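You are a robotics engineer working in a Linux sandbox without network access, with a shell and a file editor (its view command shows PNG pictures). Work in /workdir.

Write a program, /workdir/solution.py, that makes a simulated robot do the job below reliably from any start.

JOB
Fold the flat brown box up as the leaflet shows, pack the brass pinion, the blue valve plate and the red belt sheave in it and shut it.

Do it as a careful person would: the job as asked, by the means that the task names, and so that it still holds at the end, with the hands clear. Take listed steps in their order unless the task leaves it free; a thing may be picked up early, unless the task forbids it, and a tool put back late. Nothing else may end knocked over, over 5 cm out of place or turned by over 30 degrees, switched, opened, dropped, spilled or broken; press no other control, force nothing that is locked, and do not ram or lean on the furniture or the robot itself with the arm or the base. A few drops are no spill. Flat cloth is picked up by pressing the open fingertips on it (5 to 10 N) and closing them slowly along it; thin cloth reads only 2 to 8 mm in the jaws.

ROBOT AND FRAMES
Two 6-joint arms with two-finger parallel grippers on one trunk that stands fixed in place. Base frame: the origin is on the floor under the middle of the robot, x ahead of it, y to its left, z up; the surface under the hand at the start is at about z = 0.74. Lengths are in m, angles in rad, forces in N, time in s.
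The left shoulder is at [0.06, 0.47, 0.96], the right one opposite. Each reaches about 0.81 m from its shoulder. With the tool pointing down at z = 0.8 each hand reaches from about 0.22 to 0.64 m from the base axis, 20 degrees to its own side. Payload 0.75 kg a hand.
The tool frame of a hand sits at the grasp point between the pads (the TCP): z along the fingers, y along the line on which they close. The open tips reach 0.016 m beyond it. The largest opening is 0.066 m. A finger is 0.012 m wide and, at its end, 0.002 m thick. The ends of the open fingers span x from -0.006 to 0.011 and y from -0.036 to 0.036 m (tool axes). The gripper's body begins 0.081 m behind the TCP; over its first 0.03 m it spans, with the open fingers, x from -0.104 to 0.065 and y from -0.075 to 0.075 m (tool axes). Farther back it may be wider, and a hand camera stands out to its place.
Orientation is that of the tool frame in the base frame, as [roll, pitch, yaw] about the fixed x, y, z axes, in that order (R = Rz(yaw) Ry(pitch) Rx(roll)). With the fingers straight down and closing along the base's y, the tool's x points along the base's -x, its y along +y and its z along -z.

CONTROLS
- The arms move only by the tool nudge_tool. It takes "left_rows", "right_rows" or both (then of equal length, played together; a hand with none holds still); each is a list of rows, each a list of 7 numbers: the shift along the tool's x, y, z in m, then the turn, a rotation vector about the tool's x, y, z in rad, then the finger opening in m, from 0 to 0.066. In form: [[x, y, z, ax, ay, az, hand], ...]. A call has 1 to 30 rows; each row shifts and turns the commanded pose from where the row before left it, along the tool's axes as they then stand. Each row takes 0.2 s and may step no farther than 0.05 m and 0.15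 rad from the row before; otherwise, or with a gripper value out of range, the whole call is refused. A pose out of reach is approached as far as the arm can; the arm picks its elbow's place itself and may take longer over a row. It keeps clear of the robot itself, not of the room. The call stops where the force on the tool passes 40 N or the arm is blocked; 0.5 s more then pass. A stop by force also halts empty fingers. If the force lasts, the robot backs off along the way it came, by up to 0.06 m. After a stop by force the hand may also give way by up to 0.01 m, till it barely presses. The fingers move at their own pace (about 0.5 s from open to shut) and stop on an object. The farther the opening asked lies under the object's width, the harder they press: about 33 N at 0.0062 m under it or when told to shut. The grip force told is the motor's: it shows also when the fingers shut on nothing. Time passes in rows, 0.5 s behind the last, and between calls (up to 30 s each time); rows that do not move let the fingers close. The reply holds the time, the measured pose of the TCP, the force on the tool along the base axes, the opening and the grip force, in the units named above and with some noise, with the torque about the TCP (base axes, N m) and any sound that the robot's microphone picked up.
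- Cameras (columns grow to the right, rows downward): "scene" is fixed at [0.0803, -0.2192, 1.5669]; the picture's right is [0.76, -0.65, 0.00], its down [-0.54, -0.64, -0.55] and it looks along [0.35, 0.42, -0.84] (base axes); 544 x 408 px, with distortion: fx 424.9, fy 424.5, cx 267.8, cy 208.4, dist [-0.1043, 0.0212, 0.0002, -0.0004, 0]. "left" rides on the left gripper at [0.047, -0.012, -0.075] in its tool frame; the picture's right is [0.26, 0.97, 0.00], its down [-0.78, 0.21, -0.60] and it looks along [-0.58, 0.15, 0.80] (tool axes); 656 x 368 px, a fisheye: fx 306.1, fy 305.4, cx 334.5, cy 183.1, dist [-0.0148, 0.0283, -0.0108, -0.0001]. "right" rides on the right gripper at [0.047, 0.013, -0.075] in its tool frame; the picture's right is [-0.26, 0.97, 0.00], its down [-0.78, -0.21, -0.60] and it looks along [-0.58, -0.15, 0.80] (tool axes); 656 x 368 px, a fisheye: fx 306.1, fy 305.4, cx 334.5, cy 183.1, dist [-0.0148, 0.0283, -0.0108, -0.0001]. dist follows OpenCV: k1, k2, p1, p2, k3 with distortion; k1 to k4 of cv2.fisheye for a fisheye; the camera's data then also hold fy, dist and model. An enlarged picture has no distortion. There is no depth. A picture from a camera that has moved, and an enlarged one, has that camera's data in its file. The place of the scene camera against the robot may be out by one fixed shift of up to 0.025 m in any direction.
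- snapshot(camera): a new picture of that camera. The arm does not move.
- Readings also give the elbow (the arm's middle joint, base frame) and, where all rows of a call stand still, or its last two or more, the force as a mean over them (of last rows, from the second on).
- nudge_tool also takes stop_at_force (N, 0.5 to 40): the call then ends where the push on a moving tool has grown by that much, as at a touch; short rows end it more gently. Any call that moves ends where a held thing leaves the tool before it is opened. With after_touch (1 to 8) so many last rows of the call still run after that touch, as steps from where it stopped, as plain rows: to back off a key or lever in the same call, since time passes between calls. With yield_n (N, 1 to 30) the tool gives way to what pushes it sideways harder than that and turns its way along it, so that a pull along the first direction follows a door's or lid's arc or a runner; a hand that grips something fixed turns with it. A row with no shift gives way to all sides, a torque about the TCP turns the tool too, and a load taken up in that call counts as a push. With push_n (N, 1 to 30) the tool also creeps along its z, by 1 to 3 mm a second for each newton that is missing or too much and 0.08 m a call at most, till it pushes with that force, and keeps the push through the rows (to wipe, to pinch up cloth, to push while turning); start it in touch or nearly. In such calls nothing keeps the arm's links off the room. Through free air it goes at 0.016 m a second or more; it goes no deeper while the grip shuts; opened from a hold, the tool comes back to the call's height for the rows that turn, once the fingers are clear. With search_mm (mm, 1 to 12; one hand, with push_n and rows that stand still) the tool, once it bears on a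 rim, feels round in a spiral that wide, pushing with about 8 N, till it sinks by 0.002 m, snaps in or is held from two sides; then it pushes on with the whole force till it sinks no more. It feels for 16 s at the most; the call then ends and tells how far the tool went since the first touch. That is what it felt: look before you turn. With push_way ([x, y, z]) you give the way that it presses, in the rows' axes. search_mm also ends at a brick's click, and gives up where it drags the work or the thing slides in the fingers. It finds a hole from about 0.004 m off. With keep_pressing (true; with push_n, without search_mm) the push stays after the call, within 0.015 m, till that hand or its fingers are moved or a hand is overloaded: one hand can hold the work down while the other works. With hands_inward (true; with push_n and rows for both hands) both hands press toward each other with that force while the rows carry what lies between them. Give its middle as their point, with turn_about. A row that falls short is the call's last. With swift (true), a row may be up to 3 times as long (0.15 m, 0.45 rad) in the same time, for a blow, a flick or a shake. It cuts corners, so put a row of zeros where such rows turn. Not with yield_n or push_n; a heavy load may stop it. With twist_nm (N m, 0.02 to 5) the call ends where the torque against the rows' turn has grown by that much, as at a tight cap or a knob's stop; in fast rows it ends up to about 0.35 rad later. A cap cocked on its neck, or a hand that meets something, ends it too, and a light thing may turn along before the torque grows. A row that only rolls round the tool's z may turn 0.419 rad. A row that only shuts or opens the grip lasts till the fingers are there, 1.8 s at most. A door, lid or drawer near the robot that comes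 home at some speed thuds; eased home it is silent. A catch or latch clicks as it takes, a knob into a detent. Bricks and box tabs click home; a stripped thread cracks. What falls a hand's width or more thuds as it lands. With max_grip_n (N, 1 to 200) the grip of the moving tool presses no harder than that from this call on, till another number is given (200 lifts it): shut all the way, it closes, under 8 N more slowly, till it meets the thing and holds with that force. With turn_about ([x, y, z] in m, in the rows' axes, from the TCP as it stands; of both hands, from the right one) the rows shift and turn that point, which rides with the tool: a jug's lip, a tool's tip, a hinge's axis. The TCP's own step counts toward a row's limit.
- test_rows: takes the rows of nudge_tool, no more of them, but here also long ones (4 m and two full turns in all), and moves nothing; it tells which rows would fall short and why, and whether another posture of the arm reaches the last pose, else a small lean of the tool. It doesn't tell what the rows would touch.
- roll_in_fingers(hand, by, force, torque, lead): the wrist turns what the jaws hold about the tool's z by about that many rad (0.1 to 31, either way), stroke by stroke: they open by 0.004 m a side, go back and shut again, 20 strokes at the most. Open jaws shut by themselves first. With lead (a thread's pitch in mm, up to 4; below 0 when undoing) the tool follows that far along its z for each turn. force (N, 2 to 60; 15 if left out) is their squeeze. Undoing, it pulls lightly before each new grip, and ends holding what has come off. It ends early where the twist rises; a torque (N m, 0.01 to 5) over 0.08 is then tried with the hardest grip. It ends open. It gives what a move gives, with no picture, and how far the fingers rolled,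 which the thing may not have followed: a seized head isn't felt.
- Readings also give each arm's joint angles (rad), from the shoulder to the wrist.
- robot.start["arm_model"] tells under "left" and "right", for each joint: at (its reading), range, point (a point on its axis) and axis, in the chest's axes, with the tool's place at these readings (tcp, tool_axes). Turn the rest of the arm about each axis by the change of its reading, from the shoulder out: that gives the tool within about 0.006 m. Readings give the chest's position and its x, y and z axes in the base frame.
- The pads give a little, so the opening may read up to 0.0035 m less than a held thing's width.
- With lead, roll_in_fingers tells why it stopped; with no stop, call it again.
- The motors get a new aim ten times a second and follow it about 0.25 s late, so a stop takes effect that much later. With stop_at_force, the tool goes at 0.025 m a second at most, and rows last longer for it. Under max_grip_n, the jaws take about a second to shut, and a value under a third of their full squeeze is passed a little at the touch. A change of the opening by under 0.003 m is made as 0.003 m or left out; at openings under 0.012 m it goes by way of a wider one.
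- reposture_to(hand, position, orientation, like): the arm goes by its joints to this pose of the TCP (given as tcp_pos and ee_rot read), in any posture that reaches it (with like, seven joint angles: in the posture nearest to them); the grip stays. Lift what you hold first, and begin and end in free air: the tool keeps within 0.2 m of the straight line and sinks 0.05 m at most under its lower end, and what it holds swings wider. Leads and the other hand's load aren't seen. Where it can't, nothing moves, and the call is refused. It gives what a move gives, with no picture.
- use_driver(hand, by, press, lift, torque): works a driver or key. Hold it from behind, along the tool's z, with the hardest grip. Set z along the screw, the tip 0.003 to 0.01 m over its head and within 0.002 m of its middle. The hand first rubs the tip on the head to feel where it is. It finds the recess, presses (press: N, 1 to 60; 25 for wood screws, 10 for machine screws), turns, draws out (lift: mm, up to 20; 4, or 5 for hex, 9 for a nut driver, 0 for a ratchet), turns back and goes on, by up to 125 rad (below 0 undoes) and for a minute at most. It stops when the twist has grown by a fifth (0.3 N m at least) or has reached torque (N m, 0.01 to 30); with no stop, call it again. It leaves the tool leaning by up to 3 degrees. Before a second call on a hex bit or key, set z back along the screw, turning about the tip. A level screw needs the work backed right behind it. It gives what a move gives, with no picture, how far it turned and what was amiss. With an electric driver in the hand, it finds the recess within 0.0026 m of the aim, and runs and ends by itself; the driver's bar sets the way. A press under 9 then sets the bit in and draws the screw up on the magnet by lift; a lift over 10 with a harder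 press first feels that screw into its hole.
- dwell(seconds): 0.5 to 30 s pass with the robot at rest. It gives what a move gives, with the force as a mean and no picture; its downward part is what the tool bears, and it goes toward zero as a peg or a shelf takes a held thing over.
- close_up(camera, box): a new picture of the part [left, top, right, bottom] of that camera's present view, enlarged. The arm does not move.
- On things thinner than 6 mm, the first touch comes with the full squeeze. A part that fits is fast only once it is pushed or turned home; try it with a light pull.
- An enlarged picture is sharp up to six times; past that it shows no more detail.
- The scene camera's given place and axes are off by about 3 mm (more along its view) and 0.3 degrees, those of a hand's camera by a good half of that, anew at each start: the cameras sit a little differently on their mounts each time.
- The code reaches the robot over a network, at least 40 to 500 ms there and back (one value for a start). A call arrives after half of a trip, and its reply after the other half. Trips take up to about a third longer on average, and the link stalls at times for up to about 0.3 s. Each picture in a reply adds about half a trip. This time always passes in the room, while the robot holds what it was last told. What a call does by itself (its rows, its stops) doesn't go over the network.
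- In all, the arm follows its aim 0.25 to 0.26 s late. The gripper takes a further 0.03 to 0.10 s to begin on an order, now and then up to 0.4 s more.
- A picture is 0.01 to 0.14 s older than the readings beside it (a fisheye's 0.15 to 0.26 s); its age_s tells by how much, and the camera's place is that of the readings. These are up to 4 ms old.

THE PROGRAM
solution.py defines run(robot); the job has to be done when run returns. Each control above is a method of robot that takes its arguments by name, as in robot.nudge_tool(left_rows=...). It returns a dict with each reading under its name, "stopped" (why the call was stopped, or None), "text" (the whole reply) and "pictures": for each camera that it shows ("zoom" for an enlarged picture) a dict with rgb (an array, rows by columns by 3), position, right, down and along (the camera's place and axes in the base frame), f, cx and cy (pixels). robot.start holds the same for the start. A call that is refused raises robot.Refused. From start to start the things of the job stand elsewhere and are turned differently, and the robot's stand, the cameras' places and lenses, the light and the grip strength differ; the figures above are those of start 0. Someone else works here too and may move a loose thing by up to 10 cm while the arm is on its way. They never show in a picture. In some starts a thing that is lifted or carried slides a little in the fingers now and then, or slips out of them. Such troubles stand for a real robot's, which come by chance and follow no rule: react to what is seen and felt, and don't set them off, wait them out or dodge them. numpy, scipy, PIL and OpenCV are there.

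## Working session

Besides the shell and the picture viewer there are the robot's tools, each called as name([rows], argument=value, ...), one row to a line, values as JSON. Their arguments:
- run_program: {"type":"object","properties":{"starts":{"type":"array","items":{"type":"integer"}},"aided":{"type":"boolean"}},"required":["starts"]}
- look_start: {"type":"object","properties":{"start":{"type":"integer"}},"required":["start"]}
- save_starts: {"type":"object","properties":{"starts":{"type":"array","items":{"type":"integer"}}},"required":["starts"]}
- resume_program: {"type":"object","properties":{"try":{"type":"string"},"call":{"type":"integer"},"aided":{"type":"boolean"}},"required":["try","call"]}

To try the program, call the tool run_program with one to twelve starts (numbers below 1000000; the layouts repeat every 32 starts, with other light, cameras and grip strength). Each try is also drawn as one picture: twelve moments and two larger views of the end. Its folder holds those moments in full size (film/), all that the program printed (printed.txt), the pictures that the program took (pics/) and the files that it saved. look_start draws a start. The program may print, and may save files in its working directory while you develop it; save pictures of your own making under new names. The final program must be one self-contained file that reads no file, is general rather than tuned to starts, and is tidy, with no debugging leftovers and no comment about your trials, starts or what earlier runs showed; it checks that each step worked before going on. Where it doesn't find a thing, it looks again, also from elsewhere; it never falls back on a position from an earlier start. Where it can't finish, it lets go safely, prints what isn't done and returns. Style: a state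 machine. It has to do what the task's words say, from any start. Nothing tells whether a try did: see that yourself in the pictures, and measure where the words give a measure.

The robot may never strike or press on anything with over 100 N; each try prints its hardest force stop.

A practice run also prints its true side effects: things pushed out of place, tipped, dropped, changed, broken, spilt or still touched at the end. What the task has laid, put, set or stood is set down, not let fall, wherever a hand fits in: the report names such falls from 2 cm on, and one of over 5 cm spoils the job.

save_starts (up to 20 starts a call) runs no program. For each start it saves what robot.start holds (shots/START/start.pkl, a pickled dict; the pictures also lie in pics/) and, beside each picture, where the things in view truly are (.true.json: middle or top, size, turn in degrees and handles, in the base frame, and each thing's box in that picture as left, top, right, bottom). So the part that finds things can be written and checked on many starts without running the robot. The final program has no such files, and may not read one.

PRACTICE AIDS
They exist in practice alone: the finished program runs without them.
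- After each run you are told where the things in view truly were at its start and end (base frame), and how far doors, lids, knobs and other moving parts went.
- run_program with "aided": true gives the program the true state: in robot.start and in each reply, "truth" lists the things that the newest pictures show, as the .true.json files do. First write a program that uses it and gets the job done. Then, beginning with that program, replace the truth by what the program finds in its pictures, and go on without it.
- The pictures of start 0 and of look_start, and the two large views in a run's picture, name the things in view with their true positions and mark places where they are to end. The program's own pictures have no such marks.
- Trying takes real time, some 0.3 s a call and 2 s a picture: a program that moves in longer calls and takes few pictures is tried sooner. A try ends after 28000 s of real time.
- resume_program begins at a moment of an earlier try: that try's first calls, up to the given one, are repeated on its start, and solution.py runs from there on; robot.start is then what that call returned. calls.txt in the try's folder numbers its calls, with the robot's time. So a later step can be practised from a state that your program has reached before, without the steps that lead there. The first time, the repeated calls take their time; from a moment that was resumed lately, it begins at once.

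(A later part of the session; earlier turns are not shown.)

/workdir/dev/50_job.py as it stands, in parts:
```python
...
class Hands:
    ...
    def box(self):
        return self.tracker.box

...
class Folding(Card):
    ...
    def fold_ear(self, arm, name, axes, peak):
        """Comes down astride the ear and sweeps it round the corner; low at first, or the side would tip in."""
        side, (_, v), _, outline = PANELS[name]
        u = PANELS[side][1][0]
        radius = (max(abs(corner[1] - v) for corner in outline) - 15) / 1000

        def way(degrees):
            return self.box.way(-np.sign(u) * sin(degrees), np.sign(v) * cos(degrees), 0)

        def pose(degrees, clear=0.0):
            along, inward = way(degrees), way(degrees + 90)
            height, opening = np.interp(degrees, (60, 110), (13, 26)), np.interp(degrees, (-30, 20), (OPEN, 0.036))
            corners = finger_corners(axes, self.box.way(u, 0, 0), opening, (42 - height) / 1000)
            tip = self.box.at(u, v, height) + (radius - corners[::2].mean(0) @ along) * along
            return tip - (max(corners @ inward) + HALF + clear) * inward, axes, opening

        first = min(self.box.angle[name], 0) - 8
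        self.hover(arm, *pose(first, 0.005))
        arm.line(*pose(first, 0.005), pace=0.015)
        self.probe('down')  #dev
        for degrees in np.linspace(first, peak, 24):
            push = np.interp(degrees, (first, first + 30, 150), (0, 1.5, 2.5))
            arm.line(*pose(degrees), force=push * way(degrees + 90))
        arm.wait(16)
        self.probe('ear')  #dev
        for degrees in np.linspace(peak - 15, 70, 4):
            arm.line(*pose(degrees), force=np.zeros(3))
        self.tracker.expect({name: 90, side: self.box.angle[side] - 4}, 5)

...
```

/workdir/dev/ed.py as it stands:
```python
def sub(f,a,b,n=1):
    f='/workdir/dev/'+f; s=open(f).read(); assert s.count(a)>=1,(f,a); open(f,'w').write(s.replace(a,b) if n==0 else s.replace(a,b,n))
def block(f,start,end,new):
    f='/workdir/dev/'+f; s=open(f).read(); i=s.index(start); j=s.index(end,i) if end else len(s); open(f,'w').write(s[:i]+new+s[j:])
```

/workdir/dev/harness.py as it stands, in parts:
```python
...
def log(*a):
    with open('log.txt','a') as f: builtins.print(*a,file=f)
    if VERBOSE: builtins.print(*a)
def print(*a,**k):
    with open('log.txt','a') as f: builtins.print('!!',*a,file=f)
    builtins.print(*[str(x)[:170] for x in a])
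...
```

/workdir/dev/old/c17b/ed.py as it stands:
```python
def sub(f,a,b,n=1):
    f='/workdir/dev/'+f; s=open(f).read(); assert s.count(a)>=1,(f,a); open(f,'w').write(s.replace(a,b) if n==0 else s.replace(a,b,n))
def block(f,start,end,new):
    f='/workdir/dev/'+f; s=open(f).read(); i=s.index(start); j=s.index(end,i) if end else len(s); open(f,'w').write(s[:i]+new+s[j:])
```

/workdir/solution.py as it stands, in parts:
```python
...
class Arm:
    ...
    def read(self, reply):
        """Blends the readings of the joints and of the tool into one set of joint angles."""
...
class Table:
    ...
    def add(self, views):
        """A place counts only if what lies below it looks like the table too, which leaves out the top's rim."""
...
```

View /tmp/m.png

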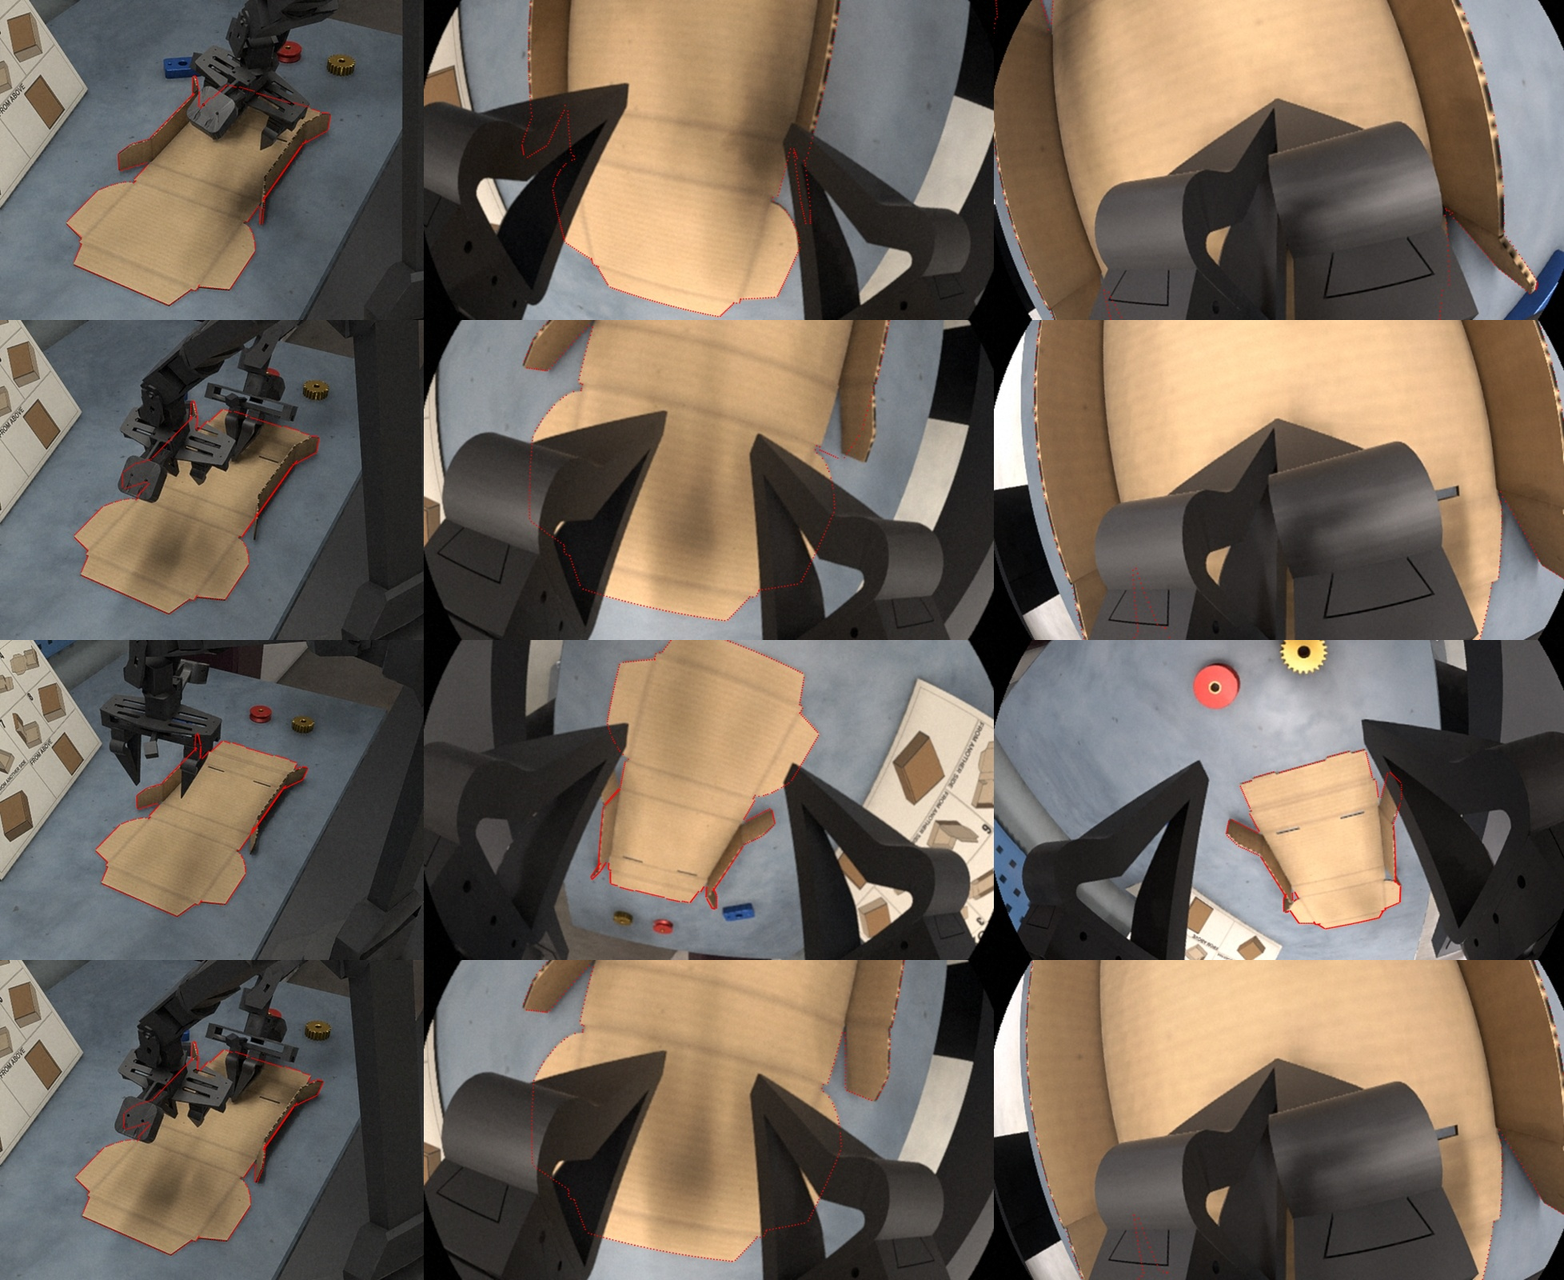

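```bash
cd /workdir && sed -n 1,215p dev/50_job.py
```

```text
# The job

DOWN = np.diag([-1.0, 1.0, -1.0])
SAFE = TABLE + 0.08
KEPT = 0.645  # the share of a further bend that a crease keeps
SIDES = {1: "far", -1: "near"}
FRONT = ("front wall", "wall top", "inner wall")
FRONT_SHAPES = [dict(zip(FRONT, angles)) for angles in (
    (0, 0, 0), (1, 16, 1), (20, 20, 5), (45, 20, 5), (48, 45, 15), (50, 50, 42), (90, 88, 91))]
EAR_LEANS = {("far", "back"): (-5, -24, 180), ("near", "back"): (2, -20, 180),
             ("far", "front"): (3, 32, 0), ("near", "front"): (0, 22, 0)}


def sweep(crease, low, high):
    """Guesses at one crease."""
    return [{crease: angle} for angle in np.arange(low, high + 1, 3.0)]


def finger_corners(axes, outward, opening, depth):
    """The corners of the finger on the outward side, from its tip up to that height over the tool's point."""
    side, corners = np.sign(axes[:, 1] @ outward), []
    for a in (1, -1):
        for thickness, flare in ((0.0, 0.087), (0.0015, 0.42)):
            end, edge = axes @ [0.0055 * a, side * (opening / 2 + thickness), 0], axes @ [0.36 * a, side * flare, -1]
            corners += [end, end + edge * (depth - end[2]) / edge[2]]
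    return np.array(corners)


class Hands:
    """Looking, travelling and the ways of handling card that all steps share."""

    def __init__(self, robot):
        self.robot, self.arms = robot, Arms(robot)
        self.left, self.right = self.arms.both
        self.tracker = Tracker(self.arms)
        self.scene = View(robot.start["pictures"]["scene"], "scene")
        self.table, self.parts, self.picker = Table(), parts(), self.right

    @property
    def box(self):
        return self.tracker.box

    def view(self, arm=None):
        camera = arm.name if arm else "scene"
        view = View(self.robot.snapshot(camera=camera)["pictures"][camera], camera, arm)
        view.correct(self.tracker.mount[camera])
        return view

    def overview(self, middle, size):
        """An enlarged picture of the scene camera round a point."""
        whole = self.scene
        whole.correct(self.tracker.mount["scene"])
        limits = np.array(whole.rgb.shape[1::-1]) - 1
        half = size * whole.picture["f"] / np.linalg.norm(middle - whole.eye) * np.array([4 / 3, 1])
        half = np.minimum(half, limits / 2)
        centre = np.clip(whole.project(middle), half, limits - half)
        frame = [int(x) for x in (*(centre - half), *(centre + half))]
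        view = View(self.robot.close_up(camera="scene", box=frame)["pictures"]["zoom"], "scene")
        view.correct(self.tracker.mount["scene"])
        return view

    def look(self, mm=3.0, degrees=2.0, folds=(), calibrating=False):
        """Finds the box anew with all cameras. Folds holds lists of guesses at the creases that may have moved."""
        self.arms.play()
        tracker, angles = self.tracker, self.box.angle
        views = [self.overview(self.box.at(0, 50, 20), 0.22 + mm / 300), self.view(self.left), self.view(self.right)]
        for guesses in folds:
            tracker.expect({crease: angles[crease] for crease in guesses[0]}, 6)
        self.misfit = tracker.misfit(views)  #dev
        lost = not calibrating and (mm > 15 or tracker.misfit(views) > 0.12)
        if lost:
            tracker.relocate(views, folds[0] if folds else [])
        for _ in range(2):
            before = self.box.origin.copy()
            tracker.loosen(mm, degrees)
            for guesses in folds:
                apart = [3 * sum(abs(guess[crease] - angles[crease]) for crease in guess) for guess in guesses]
                tracker.expect(guesses[np.argmax(tracker.scan(views, guesses) - apart)], 6)
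            self.fits = [tracker.update(view, calibrating) for view in views]
            if not folds or (not lost and np.linalg.norm(self.box.origin - before) < 0.004):
                break
        return views

    def tool(self, toward_u, toward_v, closing):
        """Tool axes that lean by so many degrees from straight down; closing is a heading on the box."""
        along = self.box.way(np.tan(np.radians(toward_u)), np.tan(np.radians(toward_v)), -1)
        return tool_axes(along, self.box.way(cos(closing), sin(closing), 0))

    @staticmethod
    def upright(arm, point, roll):
        """Tool axes that lean away from the shoulder no more than it takes to reach the point."""
        heading = np.arctan2(*(point - arm.shoulder)[1::-1])
        for lean in np.arange(0, 50, 0.5):
            axes = rz(heading) @ ry(-np.radians(lean)) @ DOWN @ rz(np.radians(roll))
            if arm.stretch(point, axes) < 0.555:
                break
        return axes

    @staticmethod
    def rise(arm, height=SAFE):
        if arm.last.force.any():
            arm.line(force=np.zeros(3), rows=2)
        tip = arm.target[0]
        if tip[2] < height:
            arm.line([tip[0], tip[1], height], pace=0.025)

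    def hover(self, arm, tip, axes, opening, height=SAFE):
        """Travels to a place over this one."""
        self.rise(arm, height)
        arm.swing(np.array([tip[0], tip[1], max(height, tip[2])]), axes, opening)

    @staticmethod
    def land(arm, tip, force):
        """Comes down until the lowest corner of the fingertips bears on the point's level."""
        tip = tip + UP * 0.0055 * abs(arm.target[1][2, 0])
        if arm.target[0][2] > tip[2] + 0.02:
            arm.line(tip + 0.02 * UP, pace=0.025)
        arm.line(tip, pace=0.007)
        arm.line(force=-force * UP, rows=2 + int(force / 10))

    def pin(self, arm, u, v, axes, force=25.0, w=3):
        """Holds the card down with the shut fingertips."""
        self.hover(arm, self.box.at(u, v, w), axes, 0.0)
        self.arms.level()
        self.land(arm, self.box.at(u, v, w - 1), force)

    def drag(self, goal, arms, posture=None):
        """Slides the box under the hands that pin it. A hand that reads a high force eases off for the way."""
        self.arms.play()
        self.note('drag', *[f'{a.name[0]} {a.last.force[2]:.0f} F{np.round(a.force)} z{a.miss[2]*1000:.0f}' for a in arms])  #dev
        box, forces = self.box, [arm.last.force * UP for arm in arms]
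        spots = [box.local(arm.target[0]) for arm in arms]
        rows = 2 + int(max(np.linalg.norm(goal.at(*spot) - box.at(*spot)) for spot in spots) / 0.012)
        for arm, spot in zip(arms, spots):
            press = abs(arm.last.force[2]) - np.clip(arm.force[2] - 25, 0, 7)
            arm.line(force=press * (0.35 * unit(goal.at(*spot) - box.at(*spot)) - UP))
        turn = wrap(goal.yaw - box.yaw)
        for share in np.arange(1, rows + 1) / rows:
            between = Box(*(box.origin + (goal.origin - box.origin) * share)[:2], box.yaw + turn * share)
            for arm, spot in zip(arms, spots):
                tip = between.at(*spot)
                arm.line(tip, posture(arm, tip, turn * (share - 0.5)) if posture else None, pace=0.03)
        for arm, force in zip(arms, forces):
            arm.wait(1)
            arm.line(force=force)
        self.arms.play()
        box.axes = goal.axes
        moved = np.mean([arm.pose[0] - box.at(*spot) for arm, spot in zip(arms, spots)], 0)
        box.origin = box.origin + moved * (1, 1, 0)

    def site(self, x, y, yaw, front=0.0):
        """A place for the box, moved as far as it takes for the table to bear its base and that much before it."""
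        return Box(*self.table.nearest(x, y, (0, 0.065), (front, 0.015)), yaw)

    def shift(self, arm, x, y, front=0.0):
        """Slides the box there under the one hand that pins it."""
        goal = self.site(x, y, self.box.yaw, front)
        if np.linalg.norm(self.box.origin - goal.origin) > 0.012:
            self.drag(goal, [arm])

    def check_hold(self, arm, folds=()):
        """Looks whether the fingertips have kept their place on the card."""
        self.arms.play()
        spot = self.box.local(arm.pose[0])
        views = self.look(8, 3, folds)
        if np.linalg.norm((self.box.local(arm.pose[0]) - spot)[:2]) > 20:
            raise Trouble("the fingertips have slid on the card")
        return views

    def foothold(self, goal, points):
        """The first of these points that is fit to be pressed on, here and at the goal, or else the best."""
        def worth(point):
            spot = self.box.local(point)
            ends = [min(end[0] - 0.295, self.table.footing(end) - 0.02) for end in (point, goal.at(*spot))]
            return min(0, *ends, (margin(*spot[:2]) - 8) / 200)

        return max(points, key=worth)

    def stroke(self, goal, lefts, rights):
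        """Pins the box at two points and takes it to the goal. If only one hand reaches, it slides the box unturned."""
        points = {arm: self.foothold(goal, choice) for arm, choice in zip(self.arms.both, (lefts, rights))}
        points = {arm: point for arm, point in points.items() if np.linalg.norm(point - arm.shoulder) < 0.72}

        def posture(arm, tip, turned):
            closing = rz(turned) @ (arm.shoulder - points[arm]) * (1, 1, 0) * arm.side
            return tool_axes(self.upright(arm, tip, 0)[:, 2], closing)

        if not points:
            raise OutOfReach("the box is out of reach")
        if len(points) == 1:
            goal = Box(*goal.origin[:2], self.box.yaw)
        for arm, point in points.items():
            self.hover(arm, point, posture(arm, point, -wrap(goal.yaw - self.box.yaw) / 2), 0.0)
        self.arms.level()
        for arm, point in points.items():
            self.land(arm, point, 18)
        before = self.box.origin.copy()
        self.look()
        if np.linalg.norm(self.box.origin - before) < 0.02:
            self.drag(goal, list(points), posture)
        for arm in points:
            self.rise(arm)
        self.table.add(self.look(20, 5))

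    def turn_round(self):
        """Turns a blank whose lid does not lie to the left about its middle, well short of the leaflet."""
        hub = np.r_[self.table.nearest(0.34, 0.1, (0, 0.09)), TABLE]

        def spots(side, turn):
            ways = [side * rz(-turn / 2 - ahead * side)[:, 1] for ahead in (0.2, 0.6)]
            return [self.box.at(0, MIDDLE, 2) + far * way for way in ways for far in np.arange(0.17, 0.085, -0.005)]

        for strokes in range(9):
```

```bash
cd /workdir && cat dev/relook.py; cat dev/harness.py | head -120
```

```text
# replay a look offline: job,pics=relook(run, call, state pkl name)
exec(open('/workdir/dev/load.py').read())
import pickle,os
def relook(run,call,state=None):
    d=f'/workdir/runs/{run}/'; looks=sorted(glob.glob(d+'d_*.jpg')); k=looks.index(d+f'd_{call:03d}.jpg')
    files=sorted(f for f in glob.glob(d+'pics/*.png')); z=[i for i,f in enumerate(files) if 'zoom' in f][k]
    def pic(f): return {**json.load(open(f[:-4]+'.json')),'rgb':np.array(Image.open(f).convert('RGB'))}
    P={f.split('_')[-1][:-4]:pic(f) for f in files[z:z+3]}
    S=pickle.load(open(glob.glob(d+f'state_{state or call}_*.pkl')[0],'rb'))
    class R:
        start={**S['arms']['reply'],'pictures':{'scene':{**S['scene'],'rgb':np.zeros((408,544,3),np.uint8)}}}
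        def snapshot(s,camera): return {'pictures':P}
        def close_up(s,camera,box): return {'pictures':P}
    job=Job(R())
    for k,o in dict(arms=job.arms,left=job.left,right=job.right,tracker=job.tracker,box=job.box).items(): o.__dict__.update(S[k])
    for a in job.arms.both: a.done=Step(*a.done)
    return job


class Counted:
    angles={}; seen={}; things={}
    def __init__(s, robot, n=0): s._r=robot; s.start=robot.start; s.Refused=robot.Refused; s.n=n
    def __getattr__(s,k):
        f=getattr(s._r,k)
        def g(**kw):
            s.n+=1; r=f(**kw); s.angles.update(true_angles(r)); s.things.update(truth(r))
            if 'flat brown box' in truth(r): s.seen['truth']=r['truth']
            if 'clock' in r: s.seen['clock']=r['clock']
            if r.get('heard'): log('   HEARD',s.n,r['heard'])
            return r
        return g
import builtins, time as _time
VERBOSE=False; STOP=None; _t0=_time.time()
def log(*a):
    with open('log.txt','a') as f: builtins.print(*a,file=f)
    if VERBOSE: builtins.print(*a)
def print(*a,**k):
    with open('log.txt','a') as f: builtins.print('!!',*a,file=f)
    builtins.print(*[str(x)[:170] for x in a])
class Stop(BaseException): pass
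def save(job,name):
    job.arms.play()
    r=job.robot; rep=job.arms.reply; job.arms.reply={k:v for k,v in rep.items() if k!='pictures'}
    def flat(o): return {k:v for k,v in o.__dict__.items() if k not in ('robot','arms','left','right','both','tracker','box','scene','parts','views','picker','table')}
    pickle.dump(dict(n=r.n,parts=[(p.place,p.yaw) for p in job.parts],scene={k:v for k,v in job.scene.picture.items() if k!='rgb'},job=flat(job),table={**flat(job.table),'votes':np.float16(job.table.votes)},arms=flat(job.arms),tracker=flat(job.tracker),box=flat(job.box),angles=dict(r.angles),left={**flat(job.left),'done':tuple(job.left.done)},right={**flat(job.right),'done':tuple(job.right.done)}),open(f'state_{r.n}_{name}.pkl','wb'))
    log(f'## call {r.n} {name} real {_time.time()-_t0:.0f}')
def entered(job,state):
    save(job,state.name)
    if state.name in ('CLEAR','TURN','FAR_SIDE') and job.scene.rgb.any():
        t=job.table; v=job.scene
        im=np.dstack([v.plan(v.rgb[...,c],TABLE,t.CELL) for c in (2,1,0)]).clip(0,200).astype(np.uint8).copy()
        im[t.bare>0,1]+=30; im[t.votes>0.5,1]+=25; px=lambda p: np.int32((p-AREA[0])/t.CELL+0.5)[:,::-1]
        cv2.polylines(im,[px(t.outline[:,0])],True,(0,0,255),1)
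        cv2.polylines(im,[px(p.footprint) for p in job.parts if p.place is not None]+[px(job.box.footprint)],True,(255,255,255),1)
        cv2.imwrite(f't_{state.name}.png',im[::-1,::-1])
    if state.name==STOP: raise Stop
Hands.entered=entered; Hands.note=lambda s,*a: log('  ',*a)
def begin(robot,state=None):
    C=Counted(robot)
    if state:
        import base64; S=pickle.loads(base64.b64decode(state)); C.n=S['n']; C.angles.update(S.get('angles',{}))
        C.start={**S['arms']['reply'],'pictures':{'scene':{**S['scene'],'rgb':np.zeros((408,544,3),np.uint8)}}}
    job=Job(C); JOB[:]=[job]
    if state:
        for k,o in dict(job=job,table=job.table,arms=job.arms,left=job.left,right=job.right,tracker=job.tracker,box=job.box).items(): o.__dict__.update(S[k])
        job.table.votes=np.float32(job.table.votes)
        for a in job.arms.both: a.done=Step(*a.done)
        for p,x in zip(job.parts,S.get('parts',[])): p.place,p.yaw=x
    return job
def which(robot):
    import base64,zlib
    if not isinstance(STATE,list): return STATE
    def d(s):
        r=pickle.loads(base64.b64decode(s))['arms']['reply']
        return sum(np.linalg.norm(np.subtract(r[k],robot.start[k])) for k in ('left_tcp_pos','right_tcp_pos'))+abs(r['clock']-robot.start['clock'])/2000
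    return min(STATE,key=d)
def whole(robot,first='FIND'):
    j=begin(robot,which(robot))
    try: j.run(State[first])
    except Stop: pass
    print(' '.join(f"{SHORT[c]}={j.robot.angles.get(c,0):.0f}" for c in CREASES),f'real {_time.time()-_t0:.0f}')
    return j
def rep(job,tag,*arms):
    log('  ',tag,tdiff(job.arms.reply),*[f"| {a.name[0]} {np.round(job.box.local(a.pose[0])).astype(int)} e{np.round(job.box.axes.T@(a.pose[0]-a.target[0])*1000).astype(int)} F{np.round(job.box.axes.T@a.force).astype(int)} g{a.opening*1000:.1f}".replace('  ',' ').replace('[ ','[') for a in arms])
def zoom(job,name,size=0.13,at=(0,0,20)):
    im=job.overview(job.box.at(*at),size).picture['rgb']; cv2.imwrite(f'z_{job.robot.n:03d}_{name}.png',np.asarray(im)[...,::-1])
def err(job):
    r=job.robot.seen; B=truth(r).get('flat brown box'); b=job.box
    s=f"t={r.get('clock',0):.0f} "
    if B: s+=f"d{np.round((b.origin[:2]-B['centre'][:2])*1000).astype(int)}{np.degrees(b.yaw)-B['yaw']:.0f} @{B['centre'][:2]}{B['yaw']:.0f}"+(f" TILT{B['tilt']}" if B['tilt'] else '')
    else: s+=f"est@{np.round(b.origin[:2],3)}{np.degrees(b.yaw):.0f}"
    for c,a in b.angle.items():
        t=job.robot.angles.get(c,0); was=job.said.get(c,(0,0))
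        if abs(a-was[1])>=2 or abs(t-was[0])>=2: s+=f" {SHORT[c]}={t:.0f}/{a:.0f}"+(f"({job.tracker.doubt(c):.0f})" if job.tracker.doubt(c)>2.5 else ''); job.said[c]=t,a
    return s
_look=Hands.look
def look(self,*a,**k):
    n=self.robot.n; views=_look(self,*a,**k)
    ims=[draw(self.tracker,v) for v in views]; ims=[cv2.resize(i,(int(i.shape[1]*400/i.shape[0]),400),interpolation=cv2.INTER_AREA) for i in ims]
    cv2.imwrite(f'd_{self.robot.n:03d}.jpg',np.hstack(ims)[...,::-1])
    if not isinstance(next(iter(self.__dict__.setdefault('said',{}).values()),()),tuple): self.said={}
    log(f'look {self.robot.n}',self.fits,f'm{self.misfit:.2f}',err(self)); return views
Hands.look=look
def probe(self,tag):
    if PROBE is True or str(tag).split()[0] in PROBE or not any(a.steps for a in self.arms.both):
        self.arms.play(); rep(self,tag,*([a for a in self.arms.both if a.done.force[2]>-24.5 and a.target[0][2]<TABLE+0.19] or self.arms.both))
        if str(tag).split()[0] in ZOOM and not str(tag).split()[-1].isdigit():
            zoom(self,str(tag).replace(' ','_'),0.16,(0,0,60))
            for a in self.arms.both: cv2.imwrite(f'z_{self.robot.n:03d}_{a.name}.png',np.asarray(self.view(a).picture['rgb'])[...,::-1])
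Hands.probe=probe; PROBE=[]; ZOOM=[]
_told={}
def tdiff(r):
    B=truth(r).get('flat brown box',{}); now={SHORT[c]:round(a) for c,a in true_angles(r).items()}
    now={k:v for k,v in now.items() if abs(_told.get(k,0)-v)>=2}
    if B and (B['tilt'] or np.hypot(*np.subtract(B['centre'][:2],_told.get('xy',(0,0))))>0.0025): now['@']=f"{B['centre'][:2]}{B['yaw']:.0f}"+(f"T{B['tilt']}" if B['tilt'] else ''); _told['xy']=B['centre'][:2]
    _told.update(now); return ' '.join(f'{k}={v}' for k,v in now.items())
def halted(self,moving,stop): log('   HALT',stop[:40],[(a.name,np.round(a.force).tolist(),round(a.opening*1000,1)) for a in self.both])
Arms.halted=halted
def found(self,part,near,far):
    T=self.robot.things.get(part.name)
    def f(x): return f"{x[0]:.2f}"+('' if x[1] is None or x[0]<0.5 else f"{np.round((x[1][:2]-T['centre'][:2])*1000).astype(int)}"+('' if part.round else f"{(np.degrees(x[2])-T['yaw']+90)%180-90:.0f}") if T else f"{np.round(x[1][:2],3)}")
    self.__dict__.setdefault('ftxt',[]).append(f"{part.paint} {T['centre'][:2] if T else ''} {f(near)} {f(far)}")
    if part is self.parts[-1]: log('  seen',self.robot.n,' | '.join(self.__dict__.pop('ftxt')))
Hands.found=found
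EVERY=False
_take=Arms.take
def take(self,reply):
    _take(self,reply)
    if EVERY: rep(JOB[0],f'call {self.robot.n}',*self.both)
Arms.take=take; JOB=[]

_play0=Arms.play
def _play1(self,**k):
    for a in self.both:
        if a.steps:
            Q=np.array([s.q for s in a.steps])
            if Q[:,4].min()<0.25 or np.abs(Q[:,5]).max()>2.85 or Q[:,2].min()<0.55: log('   WRIST',self.robot.n+1,a.name,'q3',round(Q[:,2].min(),2),'q5',round(Q[:,4].min(),2),'q6',round(np.abs(Q[:,5]).max(),2))
```

```bash
cd /workdir && python3 - <<'E'
import re,glob,collections
# ear estimate errors just before they are folded, over recent aided runs
bad=[];n=0
for f in sorted(glob.glob('runs/1[0-5][0-9]_start*/log.txt')):
    cur={};state=''
    for l in open(f):
        if l.startswith('##'): state=l.split()[3]
        if l.startswith('look') and 'est@' not in l:
            for k,t,e in re.findall(r'(\w\wE)=(-?\d+)/(-?\d+)',l): cur[k]=(int(t),int(e))
            if state in('BACK_EARS','FRONT_EARS'):
                for k,(t,e) in cur.items():
                    if k[1]==state[0] and t<45:
                        n+=1
                        if abs(t-e)>=7: bad.append((f.split('/')[1],l.split()[1],k,t,e))
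print(n,len(bad)); [print(b) for b in bad]
E
grep -l "passed its limit" runs/1[0-5]*/printed.txt | while read f; do echo $f $(grep -h "passed its limit" $f | cut -c1-140); done
```

```text
546 4
('116_start26', '160', 'nBE', -24, -10)
('146_start218', '139', 'nBE', -22, -12)
('151_start262', '118', 'nBE', -22, 0)
('151_start262', '124', 'nBE', -22, 90)
runs/110_start10/printed.txt Trying to turn the blank round: a move was cut short: stopped in row 29 (left hand): the force on the tool passed its limit at 44 N (the rea
runs/110_start6/printed.txt Trying to turn the blank round: a move was cut short: stopped in row 20 (left hand): the force on the tool passed its limit at 49 N (the rea
runs/118_start26/printed.txt Trying to roll the front wall over the ears: a move was cut short: stopped in row 13 (left hand): the force on the tool passed its limit at
runs/120_start26/printed.txt Trying to roll the front wall over the ears: a move was cut short: stopped in row 13 (left hand): the force on the tool passed its limit at
runs/123_start0/printed.txt Trying to roll the front wall over the ears: a move was cut short: stopped in row 3 (right hand): the force on the tool passed its limit at
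runs/126_start166/printed.txt Trying to roll the front wall over the ears: a move was cut short: stopped in row 16 (right hand): the force on the tool passed its limit at
runs/151_start262/printed.txt Trying to turn in the back ears: a move was cut short: stopped in row 9 (left hand): the force on the tool passed its limit at 65 N (the rea
```

```bash
cd /workdir && python3 - <<'E'
import re,glob,collections,numpy as np
D=collections.defaultdict(list)
for f in sorted(glob.glob('runs/1[0-5][0-9]_start*/log.txt')):
    cur={};state='';got={}
    for l in open(f):
        if l.startswith('##'): state=l.split()[3]
        if l.startswith('look') and 'est@' not in l:
            for k,t,e in re.findall(r'(\w\wE)=(-?\d+)/(-?\d+)',l): cur[k]=(int(t),int(e))
            if state in('BACK_EARS','FRONT_EARS'):
                for k,(t,e) in cur.items():
                    if k[1]==state[0] and t<60: got.setdefault(k,set()).add(t)
    for k,v in got.items(): D[k]+=list(v)
for k,v in D.items(): print(k,len(v),np.percentile(v,[0,5,25,50,75,95,100]))
E
python3 - <<'E'
import os; os.chdir('/workdir')
exec(open('dev/ed.py').read())
sub('50_job.py',"first = min(self.box.angle[name], 0) - 8","first = min(self.box.angle[name], -20) - 8")
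E
cd /workdir; dev/final; awk 'length>120{print FILENAME": "FNR}' solution.py; grep -n "#" solution.py | head -40; grep -n "probe\|self.note\|open(" solution.py
```

```text
nFE 91 [-29. -28. -24. -22. -20. -16. -13.]
fBE 90 [-36.   -34.55 -32.   -30.   -24.   -15.45 -14.  ]
nBE 90 [-29. -28. -24. -22. -20. -16. -13.]
fFE 90 [-37.   -35.   -33.   -30.   -24.   -15.45 -14.  ]
2012 solution.py
63:# The blank: outlines in mm in the frame of its base (u across, v toward the lid, w up)
81:# name: parent, a point on the crease, the axis about which it folds up, outline
200:# The arms. A pose is that of the point where the shut fingertips meet.
433:# Sight: the box's outline in the pictures tells its place, its creases and the errors of the arms
782:# The parts: outlines in m, the width that the fingers take and the place in the box in mm
847:# The job
851:KEPT = 0.645  # the share of a further bend that a crease keeps
1451:LEAST_STRETCH = {15: 0.25, 28: 0.39}  # by the tool's lean; any nearer to the shoulder the wrist would stand straight
1928:# The creases that a state may leave anywhere when it is broken off
323:        probes = [self.chain(first.q + (q - first.q) * share) for share in np.linspace(0, 1, 9)]
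325:                               for a, b in zip(probes, probes[1:])))
```

```bash
cd /workdir && n=$(grep -n "def kink_front" solution.py | cut -d: -f1); m=$(grep -n "def fold_front" solution.py | cut -d: -f1); sed -n "${n},$((m+45))p" solution.py; sed -n '1905,2012p' solution.py; mkdir -p dev/old/c18a; cp dev/[1-8]*.py dev/old/c18a/; cp solution.py dev/old/c18a/solution_final.py
```

```text
    def kink_front(self, arm, holder):
        """Lifts the inner wall's edge and pushes it on, so that the wall top takes a set."""
        flap = Flap(self.box, "front wall", 0, 96, arm.target[1], OPEN)
        self.raise_edge(arm, holder, flap, 14, 12)
        for angles in np.linspace((3, 12, 11), (1, 40, 14), 10)[1:]:
            a, b = self.front_spot(*angles, 44.3)
            arm.line(self.box.at(0, a - 76.5, b + 0.5) - flap.finger, force=-13 * flap.spoke(angles.sum() - 20))
        arm.wait(3)
        self.let_down(arm, holder, flap)
        self.tracker.expect(FRONT_SHAPES[1], 3)

    def at_front(self, arm, a, b, elevation, gap, push, shut=False, **how):
        """Moves the front fingertip a mm inside the front wall's crease and b mm over it."""
        centre = self.box.at(0, a - 76.5 - gap / 2 * sin(elevation), b + 1.5 - gap / 2 * cos(elevation))
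        arm.line(centre, self.tool(0, 90 - elevation, 90), 0.0 if shut else gap / 1000, self.box.way(0, *push), **how)

    def behind_front(self, arm, a, b, elevation, gap, push):
        """Moves the rear fingertip there instead."""
        self.at_front(arm, a + gap * sin(elevation), b + gap * cos(elevation), elevation, gap, (push, 0))

    def on_inner(self, arm, turn, radius, rear=-1.5, bearing=True):
        """Puts the front finger on the inner wall, curled that far, and the rear one behind the front wall."""
        top = min(92, turn - 12)
        a, b = self.front_spot(90, top, turn - top, radius)
        elevation = min(np.interp(turn, (80, 150), (58, 87)), np.degrees(np.arctan2(a - rear, b - 33 - 0.4 * rear)))
        push = np.interp(turn, (35, 55, 120, 180), (7, 12, 11, 8)) * np.array([max(0, cos(turn)), -max(0.3, sin(turn))])
        self.at_front(arm, a, b, elevation, min(66, (a - rear) / sin(elevation)), push if bearing else (5, 0))

    def raise_front(self, arm):
        """The shut fingers get under the inner wall's edge and raise the wall until its crease has taken a set."""
        go, now = partial(self.at_front, arm), np.array([self.box.angle[crease] for crease in FRONT])

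        def behind(angles):
            edge, face = (self.front_spot(*angles, radius) for radius in (44.3, 29))
            share = np.interp(sum(angles), (70, 100), (0, 1))
            return np.maximum((1 - share) * (edge + (1, -16)) + share * face, (-100, 3))

        a, b = behind(now)
        go(a - 15, b + 30, 58, 0, (0, 0))
        go(a - 11, b, 58, 0, (0, 0))
        go(a, b, 58, 0, (4, 0), rows=3)
        for more in np.r_[2:9:2, np.arange(82 - now[0], 9, -5)[::-1]]:
            angles = now + (more, min(14, 1.4 * more), min(7, 0.7 * more))
            tilt, push = max(70, sum(angles)), np.interp(angles[0], (40, 80), (4.5, 2.5))
            go(*behind(angles), 58, 0, push * np.array([sin(tilt), cos(tilt)]))
        arm.wait(5)
        for wall, radius, elevation in ((70, 29, 52), (48, 27, 44), (32, 18, 40), (32, 9, 40)):
            go(*self.front_spot(wall, *now[1:], radius), elevation, 0, (0, 0))

    def curl_front(self, arm):
        """The front finger pushes close to the wall top, so that this takes the bend; the rear one backs the wall."""
        now = np.array([self.box.angle[crease] for crease in FRONT[1:]])
        for wall in np.linspace(38, 88, 10):
            load, late = np.interp(wall, (45, 88), (0, 1)), np.interp(wall, (60, 88), (0, 1))
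            spot = self.front_spot(wall, *(now + load * np.array([10, 4])), 9)
            self.at_front(arm, *spot, 40 + 8 * late, 60 * late, (1.5 * load, 0))
        for turn in np.arange(66, self.curl + 16, -6.5)[::-1]:
            self.on_inner(arm, turn, 11, -45)
        for rear in (-36, -27, -19, -12, -6, -1.5, -1.5):
            self.on_inner(arm, 66, 12, rear, bearing=False)

    def raise_curled(self, arm):
        """The rear finger raises a wall that has sprung back, while the front finger keeps over the inner wall."""
        first = self.box.angle["front wall"]
        slope = partial(np.interp, xp=(48, 88), fp=(35, 58))
        for a, b in ((-60, 40), (-45, 0), (-45, 0)):
            self.behind_front(arm, a - 24 * cos(first), b + 24 * sin(first), slope(first), 66, 0)
        for wall, push in np.linspace((first, 0), (90, 8), 10):
            self.behind_front(arm, -1.5 - 24 * cos(wall), 24 * sin(wall), slope(wall), 66, push)

    def roll_over(self, arm):
        """Rolls the inner wall over the ears: near the ridge until the wall top is set, then with a longer lever."""
        for turn in np.linspace(75, 108, 6):
            self.on_inner(arm, turn, 13)
        arm.wait(3)
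        for turn, radius in ((100, 13), (88, 13), (76, 14), (64, 16), (60, 20), (62, 23), (68, 23)):
            self.on_inner(arm, turn, radius, bearing=False)
        for turn in np.linspace(76, 145, 12):
            self.on_inner(arm, turn, np.interp(turn, (105, 140), (23, 29)))

    def crimp(self, arm):
        """Pinches the top of a tightly curled wall and turns it in."""
        for pose in np.linspace((-1.5, 28, 56, 62, 8), (-1.5, 34, 35, 28, 6), 7):
            self.behind_front(arm, *pose)
        self.at_front(arm, 15, 41, 40, 26, (2, -3), rows=4)
        self.at_front(arm, 13, 40, 40, 22, (12, -12), shut=True, rows=4)
        for elevation in np.linspace(47, 100, 9):
            gap, height = np.interp(elevation, (40, 60, 85), (22, 15, 9)), 48 - 0.2 * elevation
            self.at_front(arm, gap * sin(elevation) - 1.5, height, elevation, gap, (7, -20), shut=True, pace=0.03)
        arm.wait(2)
        self.arms.play()
        arm.line(force=np.zeros(3), rows=2)

    def seat_tabs(self, arm):
        """Pinches the double wall and rocks it, which lifts the tabs over the base and into their slots."""
        for _ in range(3):
            self.at_front(arm, 22.5, 9, 91, 24, (0, -2), rows=4)
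            self.at_front(arm, 12, 9, 90, 14, (0, 0), shut=True, rows=5)
            self.at_front(arm, 9, 11, 79, 11, (0, 1), shut=True, rows=5)
            arm.wait(1)
            self.at_front(arm, 8.5, 9, 88, 10, (0, -3), shut=True, rows=4)
            self.arms.play()
            if arm.opening < 0.011:
                break
        thin = 0.006 < arm.opening < 0.011
        for _ in range(3 * thin):
            self.at_front(arm, 8.5, 9, 84, 10, (0, 0), shut=True, rows=3)
            self.at_front(arm, 8.5, 8, 97, 10, (0, -18), shut=True, rows=5)
            arm.wait(1)
            arm.line(force=np.zeros(3), rows=2)
            self.at_front(arm, 11.5, 9, 94, 16, (0, 0), rows=2)
            self.at_front(arm, 11.5, 9, 84, 16, (0, 0), rows=2)
            self.arms.play()
            if self.arms.clicks:
                break

    def lift_front(self, arm, holder):
        """Brings the inner wall's edge high enough for a finger to get under it."""
        lean = (8, 16, 80)
        self.hover(arm, self.box.at(0, -150, 100), self.tool(*lean), OPEN)
        self.look()
        for _ in range(5):
            if self.box.on("inner wall", 0, -172.5)[2] > TABLE + 0.009:
                return
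            arm.line(self.box.at(0, -150, 30), self.tool(*lean))
            self.kink_front(arm, holder)
            self.look(folds=[sweep("wall top", 0, 60)])
        raise Trouble("the front wall's edge does not come up")

    def fold_front(self):
        arm, holder = self.right, self.left
        self.straighten()
        self.hover(arm, self.box.at(0, -130, 110), self.tool(*EAR_LEANS["near", "front"]), 0.036)
        self.pin(holder, 0, 38, self.tool(0, -30, 180))
        flat = self.box.angle["front wall"] < 30
        self.shift(holder, 0.385, 0.04, 0.185 * flat)
        self.check_hold(holder)
        if flat:
            for sign in SIDES:
                self.square_side(arm, sign)
            self.lift_front(arm, holder)
            if np.linalg.norm(self.box.origin - self.site(0.385, 0.04, 0).origin) > 0.02:
                self.rise(arm)
                self.shift(holder, 0.385, 0.04)
                self.check_hold(holder)
        if self.box.angle["inner wall"] < 70:
            self.arms.clicks = 0
            if self.curl < 70:
                self.raise_front(arm)
                self.curl_front(arm)
            else:
                self.raise_curled(arm)
            (self.roll_over if self.curl < 97 else self.crimp)(arm)
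        if not self.arms.clicks:
            self.seat_tabs(arm)
        arm.line(opening=0.03 if arm.opening < 0.018 else OPEN, force=np.zeros(3), rows=3)
        self.rise(arm, SAFE + 0.04)
        self.look(folds=[FRONT_SHAPES[3:]])
        if self.box.angle["inner wall"] < 70:
            raise Trouble("the front wall has sprung back")
        self.tracker.expect(FRONT_SHAPES[-1], 1)
        self.pin(arm, 0, -71, self.tool(10, -2, 0), 20, 49)
        self.rise(arm)
        self.arms.play()
        if not self.arms.clicks:
            raise Trouble("the front wall's tabs did not click home")


LEAST_STRETCH = {15: 0.25, 28: 0.39}  # by the tool's lean; any nearer to the shoulder the wrist would stand straight
LEANS = list(LEAST_STRETCH)
BODY = np.array([(x, y, -0.094) for x in (-0.034, 0.03) for y in (-0.075, 0.075)]
                + [(0.064, y, -0.084) for y in (-0.028, 0.028)] + [(-0.118, y, -0.096) for y in (-0.022, 0.022)])
LOOKOUTS = [(0.36, -0.3), (0.28, -0.12), (0.27, -0.32), (0.36, 0.3), (0.42, -0.34), (0.36, -0.01),
            (0.26, 0.3), (0.44, -0.16), (0.32, -0.4), (0.25, -0.22)]
GROUND = np.float32([(0, -0.185), (0.55, -0.185), (0.55, -0.06), (0.62, 0.04), (0.62, 0.8), (0, 0.8)])


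class State(Enum):
    FIND = "find the box"
    CLEAR = "put the parts aside"
    TURN = "turn the blank round"
    PLACE = "slide the box into reach"
    FAR_SIDE = "fold up the far side"
    NEAR_SIDE = "fold up the near side"
    BACK_EARS = "turn in the back ears"
    FRONT_EARS = "turn in the front ears"
    FRONT_WALL = "roll the front wall over the ears"
    BACK_WALL = "raise the back wall"
    PACK = "pack the three parts"
    FAR_WING = "fold the lid's far wing"
    NEAR_WING = "fold the lid's near wing"
    FLAP = "fold the lid's flap"
    SHUT = "shut the lid"
    DONE = "done"


ORDER = list(State)
TRIES = 4
# The creases that a state may leave anywhere when it is broken off
LOOSE = {State.FAR_SIDE: [sweep("far side", 0, 120)],
         State.NEAR_SIDE: [sweep("near side", 0, 120)],
         State.FRONT_WALL: [FRONT_SHAPES],
         State.BACK_WALL: [LID_SHAPES],
         State.PACK: [LID_SHAPES],
         State.FAR_WING: [LID_SHAPES, sweep("far wing", 0, 120)],
         State.NEAR_WING: [LID_SHAPES, sweep("near wing", 0, 120)],
         State.FLAP: [LID_SHAPES, sweep("flap", 0, 90)],
         State.SHUT: [LID_SHAPES, sweep("flap", 30, 90)]}


class Job(Folding, Packing, Shutting):
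    """The state machine. A step that has checked its work leads to the next state; one in trouble is done again."""

    def find_box(self):
        """Finds the blank, then learns the errors of the arms by looking at it from several postures."""
        box, area = self.tracker.search([self.scene], 180, np.inf)
        if area < 0.046:
            self.stand_by(self.left, self.right)
            self.arms.play()
            box, area = self.tracker.search([self.view(arm) for arm in (None, *self.arms.both)], 180, np.inf)
        if area < 0.029:
            raise Trouble("the box is not to be seen")
        self.tracker.box = box
        self.tracker.loosen(30, 4)
        views = [self.scene]
        for lean, spin, height in ((0, 0, 0.20), (40, -80, 0.10), (15, 80, 0.12), (45, 20, 0.09)):
            for arm in self.arms.both:
                axes = leaning(-arm.side * (1.0 + lean / 80), lean) @ rz(arm.side * np.radians(spin))
                arm.swing(np.array([0.38, 0.08 + 0.14 * arm.side, TABLE + height]), axes)
            views += self.look(0, 0, calibrating=True)
        for view in views:
            view.correct(self.tracker.mount[view.camera])
        self.table.add(views)

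    def step(self, state):
        return {State.FIND: self.find_box,
                State.CLEAR: self.clear_ground,
                State.TURN: self.turn_round,
                State.PLACE: partial(self.line_up, 0.385, 0.09),
                State.FAR_SIDE: partial(self.fold_side, 1),
                State.NEAR_SIDE: partial(self.fold_side, -1),
                State.BACK_EARS: partial(self.fold_ears, "back"),
                State.FRONT_EARS: partial(self.fold_ears, "front"),
                State.FRONT_WALL: self.fold_front,
                State.BACK_WALL: self.raise_back,
                State.PACK: self.pack_all,
                State.FAR_WING: partial(self.fold_wing, 1),
                State.NEAR_WING: partial(self.fold_wing, -1),
                State.FLAP: self.fold_flap,
                State.SHUT: self.shut_lid}[state]

    def let_go(self, folds):
        """Takes both hands off the work and looks at it afresh."""
        for escape in (0, 0.015, 0.03, 0.03):
            with suppress(Trouble, self.robot.Refused):
                for arm in self.arms.both:
                    arm.steps = []
                    self.arms.untwist(arm)
                    tip, opening = arm.target[0], arm.opening + 0.014 * (arm.opening > 0.002)
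                    arm.line(tip + escape * unit(arm.home - tip), opening=opening, pace=0.04)
                    arm.line(force=np.zeros(3), rows=3)
                self.stand_by(self.left, self.right)
                self.look(20, 5, folds)
                return

    def run(self, state=State.FIND):
        troubles = Counter()
        while state is not State.DONE and troubles[state] < TRIES:
            try:
                self.step(state)()
                state = ORDER[ORDER.index(state) + 1]
            except (Trouble, self.robot.Refused) as trouble:
                print(f"Trying to {state.value}: {trouble}")
                troubles[state] += 1
                self.let_go(LOOSE.get(state, ()))
                if isinstance(trouble, Undone) and troubles[state] < TRIES:
                    state = trouble.state
        left = [later.value for later in ORDER[ORDER.index(state):-1]]
        print("Not done: " + ", ".join(left) if left else "The box is folded, packed and shut.")


def run(robot):
    Job(robot).run()
```

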